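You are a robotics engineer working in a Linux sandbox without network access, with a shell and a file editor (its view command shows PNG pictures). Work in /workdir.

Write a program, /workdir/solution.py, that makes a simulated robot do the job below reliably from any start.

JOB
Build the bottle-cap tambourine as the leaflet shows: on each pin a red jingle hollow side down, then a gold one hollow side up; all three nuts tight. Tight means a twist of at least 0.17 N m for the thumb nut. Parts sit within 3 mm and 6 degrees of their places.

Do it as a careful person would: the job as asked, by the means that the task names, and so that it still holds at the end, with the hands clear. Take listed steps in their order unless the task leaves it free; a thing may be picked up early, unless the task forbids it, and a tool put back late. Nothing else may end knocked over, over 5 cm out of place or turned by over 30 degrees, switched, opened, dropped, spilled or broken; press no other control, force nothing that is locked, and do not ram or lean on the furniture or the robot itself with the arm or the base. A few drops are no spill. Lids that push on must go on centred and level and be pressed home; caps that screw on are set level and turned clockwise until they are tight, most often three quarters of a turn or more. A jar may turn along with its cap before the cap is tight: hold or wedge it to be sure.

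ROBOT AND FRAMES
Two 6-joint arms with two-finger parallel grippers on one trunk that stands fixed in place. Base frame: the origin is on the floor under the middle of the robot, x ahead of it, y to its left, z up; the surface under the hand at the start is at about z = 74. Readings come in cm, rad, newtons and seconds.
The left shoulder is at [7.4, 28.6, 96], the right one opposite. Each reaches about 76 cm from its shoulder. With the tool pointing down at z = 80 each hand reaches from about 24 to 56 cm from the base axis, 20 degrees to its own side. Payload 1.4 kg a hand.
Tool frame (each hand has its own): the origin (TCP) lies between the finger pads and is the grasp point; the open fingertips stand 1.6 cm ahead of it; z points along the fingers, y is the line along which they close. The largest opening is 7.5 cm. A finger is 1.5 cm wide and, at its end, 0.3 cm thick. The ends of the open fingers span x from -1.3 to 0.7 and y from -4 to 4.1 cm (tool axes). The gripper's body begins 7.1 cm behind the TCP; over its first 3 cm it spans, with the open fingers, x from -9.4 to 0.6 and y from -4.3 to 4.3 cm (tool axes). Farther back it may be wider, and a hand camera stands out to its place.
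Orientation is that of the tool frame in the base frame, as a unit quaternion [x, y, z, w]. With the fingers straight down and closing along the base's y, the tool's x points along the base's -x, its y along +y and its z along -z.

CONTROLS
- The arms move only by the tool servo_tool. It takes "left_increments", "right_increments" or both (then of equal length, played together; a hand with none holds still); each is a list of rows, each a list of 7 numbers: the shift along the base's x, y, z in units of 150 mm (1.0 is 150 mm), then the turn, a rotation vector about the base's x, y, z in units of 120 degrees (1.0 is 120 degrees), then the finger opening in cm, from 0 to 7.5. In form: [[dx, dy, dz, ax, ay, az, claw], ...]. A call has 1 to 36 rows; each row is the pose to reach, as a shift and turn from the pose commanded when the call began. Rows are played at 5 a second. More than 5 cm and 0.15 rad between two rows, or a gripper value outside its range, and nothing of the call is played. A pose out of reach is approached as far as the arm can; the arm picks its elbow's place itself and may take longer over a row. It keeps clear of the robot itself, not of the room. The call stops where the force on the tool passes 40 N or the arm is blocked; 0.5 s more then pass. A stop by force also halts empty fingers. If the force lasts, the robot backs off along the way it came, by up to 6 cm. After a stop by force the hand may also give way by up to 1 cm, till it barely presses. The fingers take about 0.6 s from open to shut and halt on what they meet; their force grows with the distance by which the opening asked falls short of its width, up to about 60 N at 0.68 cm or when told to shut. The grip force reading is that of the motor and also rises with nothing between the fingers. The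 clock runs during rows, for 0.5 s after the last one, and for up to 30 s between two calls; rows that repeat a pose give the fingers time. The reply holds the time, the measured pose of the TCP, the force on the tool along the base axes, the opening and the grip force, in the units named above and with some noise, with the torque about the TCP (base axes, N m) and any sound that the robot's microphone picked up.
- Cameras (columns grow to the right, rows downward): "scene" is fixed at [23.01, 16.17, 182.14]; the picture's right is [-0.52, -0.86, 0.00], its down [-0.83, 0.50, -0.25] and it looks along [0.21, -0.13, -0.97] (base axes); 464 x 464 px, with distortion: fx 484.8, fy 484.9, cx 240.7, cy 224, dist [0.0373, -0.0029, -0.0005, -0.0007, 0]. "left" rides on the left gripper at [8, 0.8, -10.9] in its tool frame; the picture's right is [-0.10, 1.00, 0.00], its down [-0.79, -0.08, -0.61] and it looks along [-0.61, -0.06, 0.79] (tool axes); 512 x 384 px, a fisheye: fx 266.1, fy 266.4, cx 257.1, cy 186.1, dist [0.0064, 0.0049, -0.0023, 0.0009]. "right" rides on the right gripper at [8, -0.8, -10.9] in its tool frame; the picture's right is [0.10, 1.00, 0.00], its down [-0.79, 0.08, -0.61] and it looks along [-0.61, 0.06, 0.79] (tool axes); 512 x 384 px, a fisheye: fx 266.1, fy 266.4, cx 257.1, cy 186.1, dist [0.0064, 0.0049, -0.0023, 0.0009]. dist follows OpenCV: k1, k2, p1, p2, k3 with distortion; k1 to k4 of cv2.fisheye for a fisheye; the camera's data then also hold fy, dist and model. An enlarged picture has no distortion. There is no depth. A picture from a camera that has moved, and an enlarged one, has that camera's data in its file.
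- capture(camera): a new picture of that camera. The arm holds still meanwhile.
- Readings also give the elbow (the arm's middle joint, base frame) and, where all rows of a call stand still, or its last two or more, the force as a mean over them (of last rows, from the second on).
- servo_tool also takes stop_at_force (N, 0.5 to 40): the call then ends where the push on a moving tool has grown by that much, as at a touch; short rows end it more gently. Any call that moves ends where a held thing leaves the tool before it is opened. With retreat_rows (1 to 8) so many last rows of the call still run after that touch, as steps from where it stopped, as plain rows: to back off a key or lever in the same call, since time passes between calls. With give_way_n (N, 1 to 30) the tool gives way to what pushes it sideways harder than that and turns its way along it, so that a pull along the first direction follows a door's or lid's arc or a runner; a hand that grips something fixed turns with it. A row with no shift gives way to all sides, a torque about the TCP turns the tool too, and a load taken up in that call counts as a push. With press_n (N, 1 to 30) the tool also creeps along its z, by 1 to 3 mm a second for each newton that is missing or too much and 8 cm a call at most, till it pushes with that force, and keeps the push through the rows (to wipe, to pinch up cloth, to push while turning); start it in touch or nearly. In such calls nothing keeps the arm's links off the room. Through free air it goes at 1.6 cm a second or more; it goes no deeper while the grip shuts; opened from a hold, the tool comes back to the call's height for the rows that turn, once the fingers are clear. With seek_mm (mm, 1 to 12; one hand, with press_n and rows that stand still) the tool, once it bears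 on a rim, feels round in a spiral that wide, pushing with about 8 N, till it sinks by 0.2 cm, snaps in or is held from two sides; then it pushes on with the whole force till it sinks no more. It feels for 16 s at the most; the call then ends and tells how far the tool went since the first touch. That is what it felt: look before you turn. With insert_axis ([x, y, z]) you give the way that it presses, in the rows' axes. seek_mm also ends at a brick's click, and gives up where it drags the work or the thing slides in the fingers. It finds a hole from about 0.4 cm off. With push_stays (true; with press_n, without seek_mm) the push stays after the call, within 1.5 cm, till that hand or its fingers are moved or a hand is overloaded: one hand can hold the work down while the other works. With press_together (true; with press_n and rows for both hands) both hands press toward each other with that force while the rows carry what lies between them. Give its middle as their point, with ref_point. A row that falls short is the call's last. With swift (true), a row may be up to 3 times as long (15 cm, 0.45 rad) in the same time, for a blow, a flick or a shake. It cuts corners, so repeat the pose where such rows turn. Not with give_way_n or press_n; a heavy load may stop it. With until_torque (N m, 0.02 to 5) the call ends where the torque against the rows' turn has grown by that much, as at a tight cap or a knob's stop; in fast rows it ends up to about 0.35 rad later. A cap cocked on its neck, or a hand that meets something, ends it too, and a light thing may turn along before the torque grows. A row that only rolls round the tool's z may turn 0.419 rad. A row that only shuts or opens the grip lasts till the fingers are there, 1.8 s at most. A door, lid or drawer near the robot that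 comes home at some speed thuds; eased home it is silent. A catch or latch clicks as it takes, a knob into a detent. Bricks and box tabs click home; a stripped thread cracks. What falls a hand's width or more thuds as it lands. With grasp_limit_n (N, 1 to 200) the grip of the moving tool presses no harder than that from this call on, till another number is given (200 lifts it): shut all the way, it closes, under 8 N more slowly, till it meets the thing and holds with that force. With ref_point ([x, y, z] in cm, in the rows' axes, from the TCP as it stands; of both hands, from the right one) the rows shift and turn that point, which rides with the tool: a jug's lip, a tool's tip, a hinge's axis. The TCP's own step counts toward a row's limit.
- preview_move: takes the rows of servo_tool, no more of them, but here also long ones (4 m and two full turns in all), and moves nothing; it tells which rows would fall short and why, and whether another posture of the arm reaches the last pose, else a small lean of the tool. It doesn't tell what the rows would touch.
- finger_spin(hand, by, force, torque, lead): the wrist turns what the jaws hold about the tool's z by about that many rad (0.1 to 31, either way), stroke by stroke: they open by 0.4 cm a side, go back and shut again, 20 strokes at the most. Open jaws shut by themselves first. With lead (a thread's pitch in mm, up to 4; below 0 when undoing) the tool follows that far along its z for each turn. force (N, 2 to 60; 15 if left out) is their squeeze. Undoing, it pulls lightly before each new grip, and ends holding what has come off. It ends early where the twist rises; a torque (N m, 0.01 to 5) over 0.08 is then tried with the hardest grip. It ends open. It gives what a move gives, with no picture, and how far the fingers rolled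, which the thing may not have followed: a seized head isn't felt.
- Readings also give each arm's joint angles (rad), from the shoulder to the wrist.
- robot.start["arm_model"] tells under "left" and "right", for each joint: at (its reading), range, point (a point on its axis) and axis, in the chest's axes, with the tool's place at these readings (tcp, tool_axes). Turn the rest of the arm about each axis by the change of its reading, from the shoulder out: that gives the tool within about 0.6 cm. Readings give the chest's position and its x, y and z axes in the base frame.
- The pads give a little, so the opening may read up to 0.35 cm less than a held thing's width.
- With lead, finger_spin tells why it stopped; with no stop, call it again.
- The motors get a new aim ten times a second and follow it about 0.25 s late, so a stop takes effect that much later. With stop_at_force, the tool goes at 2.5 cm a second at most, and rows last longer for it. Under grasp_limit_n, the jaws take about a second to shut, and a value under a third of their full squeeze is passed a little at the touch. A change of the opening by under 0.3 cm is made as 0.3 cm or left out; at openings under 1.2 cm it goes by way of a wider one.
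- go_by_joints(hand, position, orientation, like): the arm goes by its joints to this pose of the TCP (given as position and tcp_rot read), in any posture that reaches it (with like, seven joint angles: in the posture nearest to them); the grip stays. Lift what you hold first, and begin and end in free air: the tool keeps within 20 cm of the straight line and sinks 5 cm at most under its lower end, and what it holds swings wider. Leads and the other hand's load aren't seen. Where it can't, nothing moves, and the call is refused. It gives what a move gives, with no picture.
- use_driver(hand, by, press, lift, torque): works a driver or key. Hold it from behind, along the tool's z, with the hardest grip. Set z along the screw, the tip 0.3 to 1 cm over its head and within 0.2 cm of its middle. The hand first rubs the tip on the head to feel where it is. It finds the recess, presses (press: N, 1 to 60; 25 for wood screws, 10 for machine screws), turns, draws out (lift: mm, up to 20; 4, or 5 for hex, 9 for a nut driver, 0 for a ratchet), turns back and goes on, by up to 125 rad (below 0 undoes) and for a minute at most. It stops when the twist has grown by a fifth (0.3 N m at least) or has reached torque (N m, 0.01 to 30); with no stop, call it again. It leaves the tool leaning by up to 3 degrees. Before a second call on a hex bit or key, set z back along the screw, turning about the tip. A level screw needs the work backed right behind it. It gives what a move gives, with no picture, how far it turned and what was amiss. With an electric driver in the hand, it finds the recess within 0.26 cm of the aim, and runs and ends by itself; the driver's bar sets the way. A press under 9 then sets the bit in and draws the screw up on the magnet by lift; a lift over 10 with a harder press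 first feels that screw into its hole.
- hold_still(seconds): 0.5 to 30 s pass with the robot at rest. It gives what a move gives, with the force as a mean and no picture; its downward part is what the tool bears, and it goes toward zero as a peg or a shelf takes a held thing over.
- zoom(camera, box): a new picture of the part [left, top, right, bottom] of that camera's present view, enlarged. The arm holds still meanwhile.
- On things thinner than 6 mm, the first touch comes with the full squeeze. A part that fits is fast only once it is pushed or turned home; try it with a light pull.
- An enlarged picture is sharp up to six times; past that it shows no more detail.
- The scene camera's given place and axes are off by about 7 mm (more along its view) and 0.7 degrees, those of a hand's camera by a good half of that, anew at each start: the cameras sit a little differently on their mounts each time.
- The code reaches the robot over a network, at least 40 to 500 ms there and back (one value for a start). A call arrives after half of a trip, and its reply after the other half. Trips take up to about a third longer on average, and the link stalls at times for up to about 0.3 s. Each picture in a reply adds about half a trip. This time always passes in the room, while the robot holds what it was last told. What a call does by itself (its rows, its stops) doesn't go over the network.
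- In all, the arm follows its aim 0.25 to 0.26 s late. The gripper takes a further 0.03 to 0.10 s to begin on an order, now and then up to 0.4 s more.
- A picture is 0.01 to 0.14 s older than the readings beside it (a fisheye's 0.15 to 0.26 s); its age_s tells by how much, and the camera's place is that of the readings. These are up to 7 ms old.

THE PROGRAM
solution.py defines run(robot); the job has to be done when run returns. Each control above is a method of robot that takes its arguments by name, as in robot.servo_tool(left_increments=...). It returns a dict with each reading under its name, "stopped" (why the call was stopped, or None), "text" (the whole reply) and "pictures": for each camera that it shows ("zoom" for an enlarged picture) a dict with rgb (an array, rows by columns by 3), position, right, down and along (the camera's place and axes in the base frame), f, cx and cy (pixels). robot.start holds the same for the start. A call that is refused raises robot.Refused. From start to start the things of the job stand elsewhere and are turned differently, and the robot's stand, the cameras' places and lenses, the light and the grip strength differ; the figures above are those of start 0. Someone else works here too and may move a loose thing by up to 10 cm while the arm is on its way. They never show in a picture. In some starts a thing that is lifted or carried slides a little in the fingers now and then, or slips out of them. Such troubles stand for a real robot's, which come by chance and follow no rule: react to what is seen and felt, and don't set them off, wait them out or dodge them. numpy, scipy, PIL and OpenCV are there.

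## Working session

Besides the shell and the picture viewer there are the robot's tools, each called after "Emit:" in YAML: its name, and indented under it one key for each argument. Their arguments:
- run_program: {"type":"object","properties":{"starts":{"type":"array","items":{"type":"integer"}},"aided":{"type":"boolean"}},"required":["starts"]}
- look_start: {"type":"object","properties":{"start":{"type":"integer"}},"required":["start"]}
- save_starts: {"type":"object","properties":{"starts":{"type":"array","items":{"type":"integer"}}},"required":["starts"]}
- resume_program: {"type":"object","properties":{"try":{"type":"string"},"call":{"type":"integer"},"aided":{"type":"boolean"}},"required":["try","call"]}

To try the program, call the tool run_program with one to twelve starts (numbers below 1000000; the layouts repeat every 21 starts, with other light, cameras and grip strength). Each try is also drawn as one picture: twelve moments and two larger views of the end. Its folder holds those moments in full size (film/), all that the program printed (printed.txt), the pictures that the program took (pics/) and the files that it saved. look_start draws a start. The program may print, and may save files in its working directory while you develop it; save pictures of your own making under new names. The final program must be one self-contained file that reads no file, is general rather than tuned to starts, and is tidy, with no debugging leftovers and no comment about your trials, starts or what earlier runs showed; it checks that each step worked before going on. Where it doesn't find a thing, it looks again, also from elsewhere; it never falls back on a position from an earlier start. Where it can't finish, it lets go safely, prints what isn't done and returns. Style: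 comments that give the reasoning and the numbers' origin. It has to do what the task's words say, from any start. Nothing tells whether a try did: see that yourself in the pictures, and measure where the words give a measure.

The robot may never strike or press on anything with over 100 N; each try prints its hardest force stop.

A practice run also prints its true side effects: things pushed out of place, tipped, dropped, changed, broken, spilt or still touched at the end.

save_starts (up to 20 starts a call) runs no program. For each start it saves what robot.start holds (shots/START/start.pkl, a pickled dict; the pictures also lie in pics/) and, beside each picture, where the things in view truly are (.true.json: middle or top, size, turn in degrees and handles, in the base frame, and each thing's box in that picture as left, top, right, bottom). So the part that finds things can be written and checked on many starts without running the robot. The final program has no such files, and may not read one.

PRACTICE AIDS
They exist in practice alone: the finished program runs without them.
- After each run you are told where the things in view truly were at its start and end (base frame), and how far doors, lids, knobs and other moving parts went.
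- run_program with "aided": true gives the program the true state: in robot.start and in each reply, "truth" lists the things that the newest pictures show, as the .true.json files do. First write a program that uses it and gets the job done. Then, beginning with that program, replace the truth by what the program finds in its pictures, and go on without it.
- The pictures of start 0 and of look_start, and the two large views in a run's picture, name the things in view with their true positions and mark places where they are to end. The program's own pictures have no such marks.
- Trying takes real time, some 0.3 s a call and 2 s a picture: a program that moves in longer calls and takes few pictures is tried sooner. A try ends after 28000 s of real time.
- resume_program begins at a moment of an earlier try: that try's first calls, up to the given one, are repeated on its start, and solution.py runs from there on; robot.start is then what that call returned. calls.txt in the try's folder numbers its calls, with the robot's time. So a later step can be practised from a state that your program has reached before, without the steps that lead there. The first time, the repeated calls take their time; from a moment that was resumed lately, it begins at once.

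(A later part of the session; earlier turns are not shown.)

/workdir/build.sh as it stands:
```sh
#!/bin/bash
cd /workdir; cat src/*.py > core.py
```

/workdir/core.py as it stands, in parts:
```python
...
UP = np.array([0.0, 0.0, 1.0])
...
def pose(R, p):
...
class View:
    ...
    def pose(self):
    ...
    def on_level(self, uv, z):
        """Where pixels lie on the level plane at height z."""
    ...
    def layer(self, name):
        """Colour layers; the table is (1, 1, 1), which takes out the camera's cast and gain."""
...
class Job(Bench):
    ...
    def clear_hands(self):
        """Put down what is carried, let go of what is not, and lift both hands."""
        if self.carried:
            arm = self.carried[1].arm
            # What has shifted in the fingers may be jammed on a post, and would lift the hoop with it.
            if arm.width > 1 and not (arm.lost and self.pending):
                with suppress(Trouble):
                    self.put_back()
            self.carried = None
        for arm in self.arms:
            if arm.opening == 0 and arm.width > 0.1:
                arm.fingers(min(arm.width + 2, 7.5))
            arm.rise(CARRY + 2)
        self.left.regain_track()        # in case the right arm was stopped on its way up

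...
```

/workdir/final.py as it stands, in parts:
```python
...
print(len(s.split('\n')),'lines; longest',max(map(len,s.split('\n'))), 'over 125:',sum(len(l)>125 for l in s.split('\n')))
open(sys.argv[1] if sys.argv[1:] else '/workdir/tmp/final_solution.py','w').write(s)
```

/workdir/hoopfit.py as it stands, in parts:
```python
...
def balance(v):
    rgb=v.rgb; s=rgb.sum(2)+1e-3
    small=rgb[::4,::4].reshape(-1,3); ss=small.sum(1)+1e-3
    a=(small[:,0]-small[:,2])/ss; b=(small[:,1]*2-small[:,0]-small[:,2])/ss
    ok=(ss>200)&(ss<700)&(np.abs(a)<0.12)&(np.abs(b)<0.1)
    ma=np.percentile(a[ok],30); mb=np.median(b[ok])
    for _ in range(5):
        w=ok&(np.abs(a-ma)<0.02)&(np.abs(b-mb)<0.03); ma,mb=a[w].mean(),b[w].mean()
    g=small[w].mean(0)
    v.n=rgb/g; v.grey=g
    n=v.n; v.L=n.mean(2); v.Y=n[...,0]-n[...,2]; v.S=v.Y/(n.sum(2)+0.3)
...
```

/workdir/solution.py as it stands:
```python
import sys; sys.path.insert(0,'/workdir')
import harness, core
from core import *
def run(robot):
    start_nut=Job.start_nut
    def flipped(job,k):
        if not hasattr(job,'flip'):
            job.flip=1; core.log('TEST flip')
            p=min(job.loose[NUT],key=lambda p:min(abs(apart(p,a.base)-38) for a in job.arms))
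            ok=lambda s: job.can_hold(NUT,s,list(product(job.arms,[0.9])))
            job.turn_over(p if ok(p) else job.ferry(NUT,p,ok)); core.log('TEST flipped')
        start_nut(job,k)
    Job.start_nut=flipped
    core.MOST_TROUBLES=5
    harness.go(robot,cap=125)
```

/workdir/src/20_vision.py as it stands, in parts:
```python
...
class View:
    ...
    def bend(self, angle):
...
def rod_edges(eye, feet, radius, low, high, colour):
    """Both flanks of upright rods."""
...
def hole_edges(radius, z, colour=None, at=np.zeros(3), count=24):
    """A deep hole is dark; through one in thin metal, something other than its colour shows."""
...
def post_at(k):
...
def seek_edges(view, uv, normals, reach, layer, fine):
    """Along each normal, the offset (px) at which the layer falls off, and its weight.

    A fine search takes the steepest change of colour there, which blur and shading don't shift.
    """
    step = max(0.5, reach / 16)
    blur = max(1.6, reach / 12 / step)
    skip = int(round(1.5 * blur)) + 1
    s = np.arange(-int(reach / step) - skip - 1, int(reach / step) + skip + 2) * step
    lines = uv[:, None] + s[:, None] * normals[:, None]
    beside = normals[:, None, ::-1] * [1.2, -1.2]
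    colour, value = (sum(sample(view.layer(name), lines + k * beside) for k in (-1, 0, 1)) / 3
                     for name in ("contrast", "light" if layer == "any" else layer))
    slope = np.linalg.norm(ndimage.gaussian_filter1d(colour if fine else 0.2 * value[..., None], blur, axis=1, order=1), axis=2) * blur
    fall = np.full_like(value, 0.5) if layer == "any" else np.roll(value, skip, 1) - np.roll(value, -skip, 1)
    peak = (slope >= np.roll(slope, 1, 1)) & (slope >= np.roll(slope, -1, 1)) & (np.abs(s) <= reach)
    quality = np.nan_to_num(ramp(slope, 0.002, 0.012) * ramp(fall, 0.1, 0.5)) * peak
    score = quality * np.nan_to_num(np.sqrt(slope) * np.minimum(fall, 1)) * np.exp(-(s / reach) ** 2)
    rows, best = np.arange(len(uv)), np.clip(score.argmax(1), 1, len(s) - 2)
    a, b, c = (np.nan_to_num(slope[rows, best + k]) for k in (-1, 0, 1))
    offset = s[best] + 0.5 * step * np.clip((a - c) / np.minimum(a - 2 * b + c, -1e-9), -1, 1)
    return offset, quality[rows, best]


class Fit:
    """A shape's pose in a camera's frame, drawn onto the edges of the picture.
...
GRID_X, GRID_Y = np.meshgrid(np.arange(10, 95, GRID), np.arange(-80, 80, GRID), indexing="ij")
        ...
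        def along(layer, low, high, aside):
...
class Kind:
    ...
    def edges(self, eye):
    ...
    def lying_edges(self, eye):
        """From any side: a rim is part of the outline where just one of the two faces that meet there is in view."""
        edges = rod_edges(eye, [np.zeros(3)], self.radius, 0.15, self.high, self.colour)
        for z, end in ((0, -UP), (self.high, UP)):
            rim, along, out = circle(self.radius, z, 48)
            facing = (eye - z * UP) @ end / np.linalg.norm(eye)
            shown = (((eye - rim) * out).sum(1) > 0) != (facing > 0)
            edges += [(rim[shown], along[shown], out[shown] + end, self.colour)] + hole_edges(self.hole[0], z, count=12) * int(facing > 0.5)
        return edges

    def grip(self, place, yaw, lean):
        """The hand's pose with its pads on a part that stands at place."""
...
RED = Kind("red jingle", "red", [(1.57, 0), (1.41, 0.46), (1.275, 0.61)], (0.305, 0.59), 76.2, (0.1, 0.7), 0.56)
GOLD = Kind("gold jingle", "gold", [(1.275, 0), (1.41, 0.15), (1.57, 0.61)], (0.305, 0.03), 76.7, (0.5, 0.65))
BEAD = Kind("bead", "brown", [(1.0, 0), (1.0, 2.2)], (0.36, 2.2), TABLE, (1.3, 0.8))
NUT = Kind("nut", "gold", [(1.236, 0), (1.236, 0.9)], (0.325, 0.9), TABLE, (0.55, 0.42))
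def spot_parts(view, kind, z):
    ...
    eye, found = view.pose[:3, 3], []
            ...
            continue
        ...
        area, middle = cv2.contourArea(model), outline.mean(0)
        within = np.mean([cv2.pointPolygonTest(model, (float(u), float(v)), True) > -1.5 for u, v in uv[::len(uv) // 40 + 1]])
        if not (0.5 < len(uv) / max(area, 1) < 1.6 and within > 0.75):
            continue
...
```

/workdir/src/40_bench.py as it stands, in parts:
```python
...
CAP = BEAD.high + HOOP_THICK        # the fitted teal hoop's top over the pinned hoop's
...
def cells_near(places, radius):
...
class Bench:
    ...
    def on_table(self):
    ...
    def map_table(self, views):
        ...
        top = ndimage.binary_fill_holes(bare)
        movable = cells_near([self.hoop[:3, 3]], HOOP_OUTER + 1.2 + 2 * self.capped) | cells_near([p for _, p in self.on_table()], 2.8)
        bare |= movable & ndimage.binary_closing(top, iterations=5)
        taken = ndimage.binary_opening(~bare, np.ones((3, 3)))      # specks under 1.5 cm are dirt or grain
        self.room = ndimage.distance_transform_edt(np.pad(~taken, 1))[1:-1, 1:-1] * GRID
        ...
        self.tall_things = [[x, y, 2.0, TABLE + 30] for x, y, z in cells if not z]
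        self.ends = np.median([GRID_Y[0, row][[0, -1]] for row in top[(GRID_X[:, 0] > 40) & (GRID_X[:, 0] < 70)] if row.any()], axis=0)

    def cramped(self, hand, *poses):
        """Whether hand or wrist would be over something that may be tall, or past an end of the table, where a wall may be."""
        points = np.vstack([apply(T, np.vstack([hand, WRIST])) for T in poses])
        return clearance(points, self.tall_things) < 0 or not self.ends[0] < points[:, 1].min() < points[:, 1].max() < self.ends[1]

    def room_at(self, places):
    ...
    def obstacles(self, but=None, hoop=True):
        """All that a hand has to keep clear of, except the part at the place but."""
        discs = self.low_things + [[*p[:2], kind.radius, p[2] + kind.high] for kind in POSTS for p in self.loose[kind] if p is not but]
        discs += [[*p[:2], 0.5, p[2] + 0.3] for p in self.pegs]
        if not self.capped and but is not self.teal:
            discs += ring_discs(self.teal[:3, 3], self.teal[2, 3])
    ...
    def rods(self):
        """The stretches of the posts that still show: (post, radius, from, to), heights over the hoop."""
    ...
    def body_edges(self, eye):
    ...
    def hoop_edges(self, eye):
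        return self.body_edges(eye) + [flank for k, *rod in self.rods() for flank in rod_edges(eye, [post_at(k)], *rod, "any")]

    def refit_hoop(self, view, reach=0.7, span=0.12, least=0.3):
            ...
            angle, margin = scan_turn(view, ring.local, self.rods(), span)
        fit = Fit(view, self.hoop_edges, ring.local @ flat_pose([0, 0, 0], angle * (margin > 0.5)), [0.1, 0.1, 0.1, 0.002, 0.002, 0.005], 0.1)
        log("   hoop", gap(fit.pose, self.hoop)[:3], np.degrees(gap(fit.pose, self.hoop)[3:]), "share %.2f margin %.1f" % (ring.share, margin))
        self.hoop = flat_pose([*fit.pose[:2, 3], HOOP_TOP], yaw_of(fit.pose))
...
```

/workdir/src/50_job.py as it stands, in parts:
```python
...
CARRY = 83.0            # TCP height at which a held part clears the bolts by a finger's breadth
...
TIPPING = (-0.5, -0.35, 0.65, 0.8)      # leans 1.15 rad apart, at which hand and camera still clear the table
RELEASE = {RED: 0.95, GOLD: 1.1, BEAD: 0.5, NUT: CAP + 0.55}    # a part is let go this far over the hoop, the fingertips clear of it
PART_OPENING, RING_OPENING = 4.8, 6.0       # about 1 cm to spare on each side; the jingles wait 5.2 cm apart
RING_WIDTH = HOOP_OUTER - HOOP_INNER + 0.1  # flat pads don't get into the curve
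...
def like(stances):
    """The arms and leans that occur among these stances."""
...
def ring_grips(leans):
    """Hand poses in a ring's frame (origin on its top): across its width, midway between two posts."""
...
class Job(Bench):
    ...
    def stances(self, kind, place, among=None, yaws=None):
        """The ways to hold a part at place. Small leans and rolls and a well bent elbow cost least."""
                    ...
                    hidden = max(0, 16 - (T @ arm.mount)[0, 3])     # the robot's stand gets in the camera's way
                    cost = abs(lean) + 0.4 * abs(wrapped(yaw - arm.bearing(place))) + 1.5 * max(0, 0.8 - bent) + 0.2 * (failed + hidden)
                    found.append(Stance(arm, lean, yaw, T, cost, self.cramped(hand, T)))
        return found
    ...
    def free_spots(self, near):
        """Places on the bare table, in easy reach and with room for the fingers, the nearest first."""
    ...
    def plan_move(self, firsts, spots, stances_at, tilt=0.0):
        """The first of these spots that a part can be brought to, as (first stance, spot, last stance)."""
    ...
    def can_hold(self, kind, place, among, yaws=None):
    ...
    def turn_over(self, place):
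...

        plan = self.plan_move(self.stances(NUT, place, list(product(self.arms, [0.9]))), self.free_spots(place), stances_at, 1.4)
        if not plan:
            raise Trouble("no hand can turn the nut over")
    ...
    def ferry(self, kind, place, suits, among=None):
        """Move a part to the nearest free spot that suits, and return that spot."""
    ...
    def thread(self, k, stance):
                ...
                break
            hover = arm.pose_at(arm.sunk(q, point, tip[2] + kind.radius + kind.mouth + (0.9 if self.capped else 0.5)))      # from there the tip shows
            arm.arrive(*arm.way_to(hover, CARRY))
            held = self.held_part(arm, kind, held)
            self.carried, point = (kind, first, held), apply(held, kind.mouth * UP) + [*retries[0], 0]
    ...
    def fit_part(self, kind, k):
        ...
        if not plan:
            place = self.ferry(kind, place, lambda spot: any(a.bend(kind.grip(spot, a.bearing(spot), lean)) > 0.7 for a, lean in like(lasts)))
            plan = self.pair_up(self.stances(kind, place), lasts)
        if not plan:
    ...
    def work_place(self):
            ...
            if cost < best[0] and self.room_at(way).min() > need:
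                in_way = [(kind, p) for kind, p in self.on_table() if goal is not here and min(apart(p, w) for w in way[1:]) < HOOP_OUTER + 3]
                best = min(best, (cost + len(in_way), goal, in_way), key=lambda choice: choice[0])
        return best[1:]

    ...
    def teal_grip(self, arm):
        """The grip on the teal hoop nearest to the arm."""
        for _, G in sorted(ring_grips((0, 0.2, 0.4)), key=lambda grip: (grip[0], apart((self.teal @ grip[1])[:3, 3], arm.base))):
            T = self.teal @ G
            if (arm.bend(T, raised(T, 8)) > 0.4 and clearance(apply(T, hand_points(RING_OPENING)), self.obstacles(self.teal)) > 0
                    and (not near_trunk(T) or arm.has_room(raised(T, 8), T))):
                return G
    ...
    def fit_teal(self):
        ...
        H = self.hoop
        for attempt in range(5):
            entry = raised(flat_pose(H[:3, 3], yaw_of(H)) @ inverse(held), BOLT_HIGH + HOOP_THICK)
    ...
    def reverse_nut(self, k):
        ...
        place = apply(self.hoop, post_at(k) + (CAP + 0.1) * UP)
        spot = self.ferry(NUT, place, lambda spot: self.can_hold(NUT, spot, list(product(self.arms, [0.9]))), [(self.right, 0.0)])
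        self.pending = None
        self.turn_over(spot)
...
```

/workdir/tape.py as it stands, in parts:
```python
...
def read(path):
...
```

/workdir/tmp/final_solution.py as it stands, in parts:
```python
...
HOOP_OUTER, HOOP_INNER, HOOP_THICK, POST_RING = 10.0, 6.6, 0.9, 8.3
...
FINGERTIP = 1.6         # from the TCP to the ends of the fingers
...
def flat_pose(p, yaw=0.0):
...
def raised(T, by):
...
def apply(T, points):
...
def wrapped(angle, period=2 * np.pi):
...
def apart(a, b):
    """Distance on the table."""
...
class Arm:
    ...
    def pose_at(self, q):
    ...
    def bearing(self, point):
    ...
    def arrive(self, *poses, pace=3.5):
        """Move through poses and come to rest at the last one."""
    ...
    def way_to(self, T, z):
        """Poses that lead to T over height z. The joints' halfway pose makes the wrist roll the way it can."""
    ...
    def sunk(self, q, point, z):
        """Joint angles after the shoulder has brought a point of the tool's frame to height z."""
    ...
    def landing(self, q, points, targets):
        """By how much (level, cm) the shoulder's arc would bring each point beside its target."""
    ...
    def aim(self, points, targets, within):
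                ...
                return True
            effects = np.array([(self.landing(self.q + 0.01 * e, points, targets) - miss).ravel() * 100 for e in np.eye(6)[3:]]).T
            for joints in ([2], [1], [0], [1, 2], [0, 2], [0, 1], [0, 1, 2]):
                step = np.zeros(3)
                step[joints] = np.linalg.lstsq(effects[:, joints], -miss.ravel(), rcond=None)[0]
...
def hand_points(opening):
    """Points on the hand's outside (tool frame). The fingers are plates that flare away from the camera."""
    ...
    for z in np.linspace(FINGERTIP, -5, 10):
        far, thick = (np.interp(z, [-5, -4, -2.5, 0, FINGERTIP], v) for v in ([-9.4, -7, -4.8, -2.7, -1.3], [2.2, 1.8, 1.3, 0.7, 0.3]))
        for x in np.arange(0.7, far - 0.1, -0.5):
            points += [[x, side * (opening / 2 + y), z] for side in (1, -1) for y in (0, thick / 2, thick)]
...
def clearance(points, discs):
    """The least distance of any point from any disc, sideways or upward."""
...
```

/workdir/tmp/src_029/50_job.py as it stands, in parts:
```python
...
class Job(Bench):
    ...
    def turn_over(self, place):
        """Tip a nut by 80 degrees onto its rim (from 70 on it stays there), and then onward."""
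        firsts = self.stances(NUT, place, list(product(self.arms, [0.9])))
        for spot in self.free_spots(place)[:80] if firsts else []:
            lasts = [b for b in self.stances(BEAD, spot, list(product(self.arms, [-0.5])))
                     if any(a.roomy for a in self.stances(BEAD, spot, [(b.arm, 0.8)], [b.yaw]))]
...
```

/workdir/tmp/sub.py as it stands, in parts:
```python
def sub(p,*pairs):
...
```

```bash
cd /workdir && cat tmp/sub.py && cp -r src tmp/src_before_tidy && cat > tmp/tidy1.py <<'EOF'
import sys; sys.path.insert(0,'/workdir/tmp')
from sub import sub
sub('20_vision.py',
("""    slope = np.linalg.norm(ndimage.gaussian_filter1d(colour if fine else 0.2 * value[..., None], blur, axis=1, order=1), axis=2) * blur
""","""    signal = colour if fine else 0.2 * value[..., None]
    slope = np.linalg.norm(ndimage.gaussian_filter1d(signal, blur, axis=1, order=1), axis=2) * blur
"""),
("""            edges += [(rim[shown], along[shown], out[shown] + end, self.colour)] + hole_edges(self.hole[0], z, count=12) * int(facing > 0.5)
""","""            edges.append((rim[shown], along[shown], out[shown] + end, self.colour))
            if facing > 0.5:
                edges += hole_edges(self.hole[0], z, count=12)
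"""),
("""        within = np.mean([cv2.pointPolygonTest(model, (float(u), float(v)), True) > -1.5 for u, v in uv[::len(uv) // 40 + 1]])
""","""        some = uv[::len(uv) // 40 + 1]
        within = np.mean([cv2.pointPolygonTest(model, (float(u), float(v)), True) > -1.5 for u, v in some])
"""))
sub('30_arm.py',
("""            effects = np.array([(self.landing(self.q + 0.01 * e, points, targets) - miss).ravel() * 100 for e in np.eye(6)[3:]]).T
""","""            effects = np.array([(self.landing(self.q + 0.01 * e, points, targets) - miss).ravel() * 100
                                for e in np.eye(6)[3:]]).T
"""))
sub('38_room.py',
("""        far, thick = (np.interp(z, [-5, -4, -2.5, 0, FINGERTIP], v) for v in ([-9.4, -7, -4.8, -2.7, -1.3], [2.2, 1.8, 1.3, 0.7, 0.3]))
""","""        far, thick = (np.interp(z, [-5, -4, -2.5, 0, FINGERTIP], values)
                      for values in ([-9.4, -7, -4.8, -2.7, -1.3], [2.2, 1.8, 1.3, 0.7, 0.3]))
"""))
sub('40_bench.py',
("""        movable = cells_near([self.hoop[:3, 3]], HOOP_OUTER + 1.2 + 2 * self.capped) | cells_near([p for _, p in self.on_table()], 2.8)
""","""        movable = cells_near([self.hoop[:3, 3]], HOOP_OUTER + 1.2 + 2 * self.capped)
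        movable |= cells_near([p for _, p in self.on_table()], 2.8)
"""),
("""        self.ends = np.median([GRID_Y[0, row][[0, -1]] for row in top[(GRID_X[:, 0] > 40) & (GRID_X[:, 0] < 70)] if row.any()], axis=0)
""","""        rows = top[(GRID_X[:, 0] > 40) & (GRID_X[:, 0] < 70)]
        self.ends = np.median([GRID_Y[0, row][[0, -1]] for row in rows if row.any()], axis=0)
"""),
('''        """Whether hand or wrist would be over something that may be tall, or past an end of the table, where a wall may be."""
''','''        """Whether hand or wrist would be over something that may be tall, or past the table's end, where a wall may be."""
'''),
("""        return clearance(points, self.tall_things) < 0 or not self.ends[0] < points[:, 1].min() < points[:, 1].max() < self.ends[1]
""","""        over_table = self.ends[0] < points[:, 1].min() < points[:, 1].max() < self.ends[1]
        return clearance(points, self.tall_things) < 0 or not over_table
"""),
("""        discs = self.low_things + [[*p[:2], kind.radius, p[2] + kind.high] for kind in POSTS for p in self.loose[kind] if p is not but]
""","""        discs = self.low_things + [[*p[:2], kind.radius, p[2] + kind.high]
                                   for kind in POSTS for p in self.loose[kind] if p is not but]
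"""),
("""        return self.body_edges(eye) + [flank for k, *rod in self.rods() for flank in rod_edges(eye, [post_at(k)], *rod, "any")]
""","""        flanks = [flank for k, *rod in self.rods() for flank in rod_edges(eye, [post_at(k)], *rod, "any")]
        return self.body_edges(eye) + flanks
"""),
("""        fit = Fit(view, self.hoop_edges, ring.local @ flat_pose([0, 0, 0], angle * (margin > 0.5)), [0.1, 0.1, 0.1, 0.002, 0.002, 0.005], 0.1)
""","""        guess = ring.local @ flat_pose([0, 0, 0], angle * (margin > 0.5))
        fit = Fit(view, self.hoop_edges, guess, [0.1, 0.1, 0.1, 0.002, 0.002, 0.005], 0.1)
"""))
sub('50_job.py',
("""RELEASE = {RED: 0.95, GOLD: 1.1, BEAD: 0.5, NUT: CAP + 0.55}    # a part is let go this far over the hoop, the fingertips clear of it
""","""# A part is let go this far over the hoop, with the fingertips clear of what is under it.
RELEASE = {RED: 0.95, GOLD: 1.1, BEAD: 0.5, NUT: CAP + 0.55}
"""),
("""                    cost = abs(lean) + 0.4 * abs(wrapped(yaw - arm.bearing(place))) + 1.5 * max(0, 0.8 - bent) + 0.2 * (failed + hidden)
""","""                    roll = wrapped(yaw - arm.bearing(place))
                    cost = abs(lean) + 0.4 * abs(roll) + 1.5 * max(0, 0.8 - bent) + 0.2 * (failed + hidden)
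"""),
("""        plan = self.plan_move(self.stances(NUT, place, list(product(self.arms, [0.9]))), self.free_spots(place), stances_at, 1.4)
""","""        firsts = self.stances(NUT, place, list(product(self.arms, [0.9])))
        plan = self.plan_move(firsts, self.free_spots(place), stances_at, 1.4)
"""),
("""            hover = arm.pose_at(arm.sunk(q, point, tip[2] + kind.radius + kind.mouth + (0.9 if self.capped else 0.5)))      # from there the tip shows
            arm.arrive(*arm.way_to(hover, CARRY))
""","""            over = kind.radius + kind.mouth + (0.9 if self.capped else 0.5)     # from that high the tip shows
            arm.arrive(*arm.way_to(arm.pose_at(arm.sunk(q, point, tip[2] + over)), CARRY))
"""),
("""            place = self.ferry(kind, place, lambda spot: any(a.bend(kind.grip(spot, a.bearing(spot), lean)) > 0.7 for a, lean in like(lasts)))
""","""            place = self.ferry(kind, place, lambda spot: any(arm.bend(kind.grip(spot, arm.bearing(spot), lean)) > 0.7
                                                             for arm, lean in like(lasts)))
"""),
("""                in_way = [(kind, p) for kind, p in self.on_table() if goal is not here and min(apart(p, w) for w in way[1:]) < HOOP_OUTER + 3]
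""","""                in_way = [(kind, p) for kind, p in self.on_table()
                          if goal is not here and min(apart(p, w) for w in way[1:]) < HOOP_OUTER + 3]
"""),
("""        for _, G in sorted(ring_grips((0, 0.2, 0.4)), key=lambda grip: (grip[0], apart((self.teal @ grip[1])[:3, 3], arm.base))):
            T = self.teal @ G
            if (arm.bend(T, raised(T, 8)) > 0.4 and clearance(apply(T, hand_points(RING_OPENING)), self.obstacles(self.teal)) > 0
""","""        hand, discs = hand_points(RING_OPENING), self.obstacles(self.teal)
        for _, G in sorted(ring_grips((0, 0.2, 0.4)), key=lambda g: (g[0], apart((self.teal @ g[1])[:3, 3], arm.base))):
            T = self.teal @ G
            if (arm.bend(T, raised(T, 8)) > 0.4 and clearance(apply(T, hand), discs) > 0
"""),
("        for attempt in range(5):","        for _ in range(5):"),
("""        spot = self.ferry(NUT, place, lambda spot: self.can_hold(NUT, spot, list(product(self.arms, [0.9]))), [(self.right, 0.0)])
""","""        leaning = list(product(self.arms, [0.9]))
        spot = self.ferry(NUT, place, lambda spot: self.can_hold(NUT, spot, leaning), [(self.right, 0.0)])
"""))
EOF
python3 tmp/tidy1.py && ./build.sh && python3 final.py && awk 'length>125 {print FNR": "length": "$0}' tmp/final_solution.py
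```

```text
def sub(p,*pairs):
    p='/workdir/src/'+p
    s=open(p).read()
    for a,b in pairs:
        assert s.count(a)==1,(p,a,s.count(a))
        s=s.replace(a,b)
    open(p,'w').write(s)
undefined set()
unused set()
unused attrs set()
1899 lines; longest 128 over 125: 2
1243: 127:         patch = view.on_level(np.argwhere(view.layer(kind.colour) > 0.5)[::5, ::-1], place[2] + kind.radius) - kind.radius * UP
1856: 128:         plan = self.plan_move([stance], self.free_spots(arm.pose[:3, 3]), lambda spot: self.stances(kind, spot, like([stance])))
```

```bash
cd /workdir && cat > tmp/tidy2.py <<'EOF'
import sys; sys.path.insert(0,'/workdir/tmp')
from sub import sub
sub('40_bench.py',
("""        patch = view.on_level(np.argwhere(view.layer(kind.colour) > 0.5)[::5, ::-1], place[2] + kind.radius) - kind.radius * UP
""","""        uv = np.argwhere(view.layer(kind.colour) > 0.5)[::5, ::-1]
        patch = view.on_level(uv, place[2] + kind.radius) - kind.radius * UP
"""))
sub('50_job.py',
("""        plan = self.plan_move([stance], self.free_spots(arm.pose[:3, 3]), lambda spot: self.stances(kind, spot, like([stance])))
""","""        spots = self.free_spots(arm.pose[:3, 3])
        plan = self.plan_move([stance], spots, lambda spot: self.stances(kind, spot, like([stance])))
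"""),
("""            with suppress(Trouble):
                finish()
""","""            with suppress(Exception):       # whatever stops one of these, the others are still worth doing
                finish()
"""))
EOF
python3 tmp/tidy2.py && ./build.sh && cp solution.py tmp/solution_dev030.py && python3 final.py /workdir/solution.py && grep -n -i -E "\b(trial|tries|tried|start [0-9]|run[s]? showed|practice|debug|DEV|truth|log\()" solution.py; grep -n "open(\|import " solution.py; tail -30 solution.py; diff <(python3 - <<'EOF'
import glob
print(''.join(open(f).read() for f in sorted(glob.glob('/workdir/tmp/src_before_tidy/*.py'))))
EOF
) core.py | head -150
```

```text
undefined set()
unused set()
unused attrs set()
1901 lines; longest 125 over 125: 0
193:    "bright": lambda get, view: 1.5 * np.log(get("light") + 0.05),
812:        for trial in range(12):
816:            if np.linalg.norm(miss, axis=1).max() < within * (1 + trial / 12):
890:    sightings maps the height of a hoop's top to its fits. Returns each fit's misfit in standard deviations.
1331:        self.tried = []                     # the stances used since the last step that worked
1342:            failed = sum(old.arm is arm and old.lean == lean for old in self.tried)
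1396:        self.tried.append(stance)
1888:                troubles, self.tried = 0, []
10:from contextlib import suppress
11:from functools import cache, cached_property, partial
12:from itertools import islice, product
14:import cv2
15:import numpy as np
16:from scipy import ndimage
17:from scipy.optimize import least_squares
18:from scipy.spatial.transform import Rotation
        for arm in self.arms:
            if arm.opening == 0 and arm.width > 0.1:
                arm.fingers(min(arm.width + 2, 7.5))
            arm.rise(CARRY + 2)
        self.left.regain_track()        # in case the right arm was stopped on its way up

    def build(self):
        """Work through the leaflet. After any trouble the hands are cleared and everything is looked for anew."""
        troubles = 0
        for _ in range(MOST_ATTEMPTS):
            if not self.steps_left() or troubles > MOST_TROUBLES:
                break
            try:
                if troubles:
                    self.clear_hands()
                    self.look_around()
                self.steps_left()[0][1]()
                troubles, self.tried = 0, []
            except Exception as trouble:        # also a refused call, or a fit to a picture that shows nothing
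                print("Trouble: %s" % trouble)
                troubles += 1
        for finish in (self.clear_hands, partial(self.park, self.left), partial(self.park, self.right)):
            with suppress(Exception):       # whatever stops one of these, the others are still worth doing
                finish()
        undone = [what for what, _ in self.steps_left()]
        print("Not done: " + "; ".join(undone) if undone else "The tambourine is built, with all three nuts tight.")


def run(robot):
    Job(robot).build()
304c304,305
<     slope = np.linalg.norm(ndimage.gaussian_filter1d(colour if fine else 0.2 * value[..., None], blur, axis=1, order=1), axis=2) * blur
---
>     signal = colour if fine else 0.2 * value[..., None]
>     slope = np.linalg.norm(ndimage.gaussian_filter1d(signal, blur, axis=1, order=1), axis=2) * blur
486c487,489
<             edges += [(rim[shown], along[shown], out[shown] + end, self.colour)] + hole_edges(self.hole[0], z, count=12) * int(facing > 0.5)
---
>             edges.append((rim[shown], along[shown], out[shown] + end, self.colour))
>             if facing > 0.5:
>                 edges += hole_edges(self.hole[0], z, count=12)
517c520,521
<         within = np.mean([cv2.pointPolygonTest(model, (float(u), float(v)), True) > -1.5 for u, v in uv[::len(uv) // 40 + 1]])
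---
>         some = uv[::len(uv) // 40 + 1]
>         within = np.mean([cv2.pointPolygonTest(model, (float(u), float(v)), True) > -1.5 for u, v in some])
815c819,820
<             effects = np.array([(self.landing(self.q + 0.01 * e, points, targets) - miss).ravel() * 100 for e in np.eye(6)[3:]]).T
---
>             effects = np.array([(self.landing(self.q + 0.01 * e, points, targets) - miss).ravel() * 100
>                                 for e in np.eye(6)[3:]]).T
925c930,931
<         far, thick = (np.interp(z, [-5, -4, -2.5, 0, FINGERTIP], v) for v in ([-9.4, -7, -4.8, -2.7, -1.3], [2.2, 1.8, 1.3, 0.7, 0.3]))
---
>         far, thick = (np.interp(z, [-5, -4, -2.5, 0, FINGERTIP], values)
>                       for values in ([-9.4, -7, -4.8, -2.7, -1.3], [2.2, 1.8, 1.3, 0.7, 0.3]))
1134c1140,1141
<         movable = cells_near([self.hoop[:3, 3]], HOOP_OUTER + 1.2 + 2 * self.capped) | cells_near([p for _, p in self.on_table()], 2.8)
---
>         movable = cells_near([self.hoop[:3, 3]], HOOP_OUTER + 1.2 + 2 * self.capped)
>         movable |= cells_near([p for _, p in self.on_table()], 2.8)
1142c1149,1150
<         self.ends = np.median([GRID_Y[0, row][[0, -1]] for row in top[(GRID_X[:, 0] > 40) & (GRID_X[:, 0] < 70)] if row.any()], axis=0)
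---
>         rows = top[(GRID_X[:, 0] > 40) & (GRID_X[:, 0] < 70)]
>         self.ends = np.median([GRID_Y[0, row][[0, -1]] for row in rows if row.any()], axis=0)
1145c1153
<         """Whether hand or wrist would be over something that may be tall, or past an end of the table, where a wall may be."""
---
>         """Whether hand or wrist would be over something that may be tall, or past the table's end, where a wall may be."""
1147c1155,1156
<         return clearance(points, self.tall_things) < 0 or not self.ends[0] < points[:, 1].min() < points[:, 1].max() < self.ends[1]
---
>         over_table = self.ends[0] < points[:, 1].min() < points[:, 1].max() < self.ends[1]
>         return clearance(points, self.tall_things) < 0 or not over_table
1163c1172,1173
<         discs = self.low_things + [[*p[:2], kind.radius, p[2] + kind.high] for kind in POSTS for p in self.loose[kind] if p is not but]
---
>         discs = self.low_things + [[*p[:2], kind.radius, p[2] + kind.high]
>                                    for kind in POSTS for p in self.loose[kind] if p is not but]
1186c1196,1197
<         return self.body_edges(eye) + [flank for k, *rod in self.rods() for flank in rod_edges(eye, [post_at(k)], *rod, "any")]
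---
>         flanks = [flank for k, *rod in self.rods() for flank in rod_edges(eye, [post_at(k)], *rod, "any")]
>         return self.body_edges(eye) + flanks
1197c1208,1209
<         fit = Fit(view, self.hoop_edges, ring.local @ flat_pose([0, 0, 0], angle * (margin > 0.5)), [0.1, 0.1, 0.1, 0.002, 0.002, 0.005], 0.1)
---
>         guess = ring.local @ flat_pose([0, 0, 0], angle * (margin > 0.5))
>         fit = Fit(view, self.hoop_edges, guess, [0.1, 0.1, 0.1, 0.002, 0.002, 0.005], 0.1)
1240c1252,1253
<         patch = view.on_level(np.argwhere(view.layer(kind.colour) > 0.5)[::5, ::-1], place[2] + kind.radius) - kind.radius * UP
---
>         uv = np.argwhere(view.layer(kind.colour) > 0.5)[::5, ::-1]
>         patch = view.on_level(uv, place[2] + kind.radius) - kind.radius * UP
1278c1291,1292
< RELEASE = {RED: 0.95, GOLD: 1.1, BEAD: 0.5, NUT: CAP + 0.55}    # a part is let go this far over the hoop, the fingertips clear of it
---
> # A part is let go this far over the hoop, with the fingertips clear of what is under it.
> RELEASE = {RED: 0.95, GOLD: 1.1, BEAD: 0.5, NUT: CAP + 0.55}
1345c1359,1360
<                     cost = abs(lean) + 0.4 * abs(wrapped(yaw - arm.bearing(place))) + 1.5 * max(0, 0.8 - bent) + 0.2 * (failed + hidden)
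---
>                     roll = wrapped(yaw - arm.bearing(place))
>                     cost = abs(lean) + 0.4 * abs(roll) + 1.5 * max(0, 0.8 - bent) + 0.2 * (failed + hidden)
1447c1462,1463
<         plan = self.plan_move(self.stances(NUT, place, list(product(self.arms, [0.9]))), self.free_spots(place), stances_at, 1.4)
---
>         firsts = self.stances(NUT, place, list(product(self.arms, [0.9])))
>         plan = self.plan_move(firsts, self.free_spots(place), stances_at, 1.4)
1517,1518c1533,1534
<             hover = arm.pose_at(arm.sunk(q, point, tip[2] + kind.radius + kind.mouth + (0.9 if self.capped else 0.5)))      # from there the tip shows
<             arm.arrive(*arm.way_to(hover, CARRY))
---
>             over = kind.radius + kind.mouth + (0.9 if self.capped else 0.5)     # from that high the tip shows
>             arm.arrive(*arm.way_to(arm.pose_at(arm.sunk(q, point, tip[2] + over)), CARRY))
1560c1576,1577
<             place = self.ferry(kind, place, lambda spot: any(a.bend(kind.grip(spot, a.bearing(spot), lean)) > 0.7 for a, lean in like(lasts)))
---
>             place = self.ferry(kind, place, lambda spot: any(arm.bend(kind.grip(spot, arm.bearing(spot), lean)) > 0.7
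>                                                              for arm, lean in like(lasts)))
1595c1612,1613
<                 in_way = [(kind, p) for kind, p in self.on_table() if goal is not here and min(apart(p, w) for w in way[1:]) < HOOP_OUTER + 3]
---
>                 in_way = [(kind, p) for kind, p in self.on_table()
>                           if goal is not here and min(apart(p, w) for w in way[1:]) < HOOP_OUTER + 3]
1662c1680,1681
<         for _, G in sorted(ring_grips((0, 0.2, 0.4)), key=lambda grip: (grip[0], apart((self.teal @ grip[1])[:3, 3], arm.base))):
---
>         hand, discs = hand_points(RING_OPENING), self.obstacles(self.teal)
>         for _, G in sorted(ring_grips((0, 0.2, 0.4)), key=lambda g: (g[0], apart((self.teal @ g[1])[:3, 3], arm.base))):
1664c1683
<             if (arm.bend(T, raised(T, 8)) > 0.4 and clearance(apply(T, hand_points(RING_OPENING)), self.obstacles(self.teal)) > 0
---
>             if (arm.bend(T, raised(T, 8)) > 0.4 and clearance(apply(T, hand), discs) > 0
1705c1724
<         for attempt in range(5):
---
>         for _ in range(5):
1762c1781,1782
<         spot = self.ferry(NUT, place, lambda spot: self.can_hold(NUT, spot, list(product(self.arms, [0.9]))), [(self.right, 0.0)])
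---
>         leaning = list(product(self.arms, [0.9]))
>         spot = self.ferry(NUT, place, lambda spot: self.can_hold(NUT, spot, leaning), [(self.right, 0.0)])
1871c1891,1892
<         plan = self.plan_move([stance], self.free_spots(arm.pose[:3, 3]), lambda spot: self.stances(kind, spot, like([stance])))
---
>         spots = self.free_spots(arm.pose[:3, 3])
>         plan = self.plan_move([stance], spots, lambda spot: self.stances(kind, spot, like([stance])))
1908c1929
<             with suppress(Trouble):
---
>             with suppress(Exception):       # whatever stops one of these, the others are still worth doing
1924d1944
< 
```

```bash
cd /workdir && sed -i 's/for trial in range(12):/for stroke in range(12):/; s/(1 + trial \/ 12)/(1 + stroke \/ 12)/' src/30_arm.py && ./build.sh && python3 final.py /workdir/solution.py && cp solution.py tmp/final_v1.py && python3 -c "import ast;ast.parse(open('solution.py').read())" && ./py -c "import solution; print(solution.run)" ; df -h /workdir | tail -1; du -sh runs
```

```text
undefined set()
unused set()
unused attrs set()
1901 lines; longest 125 over 125: 0
<function run at 0x7f481f427060>
/dev/vda        252G  9.5G   72G  12% /
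7.9G	runs
```

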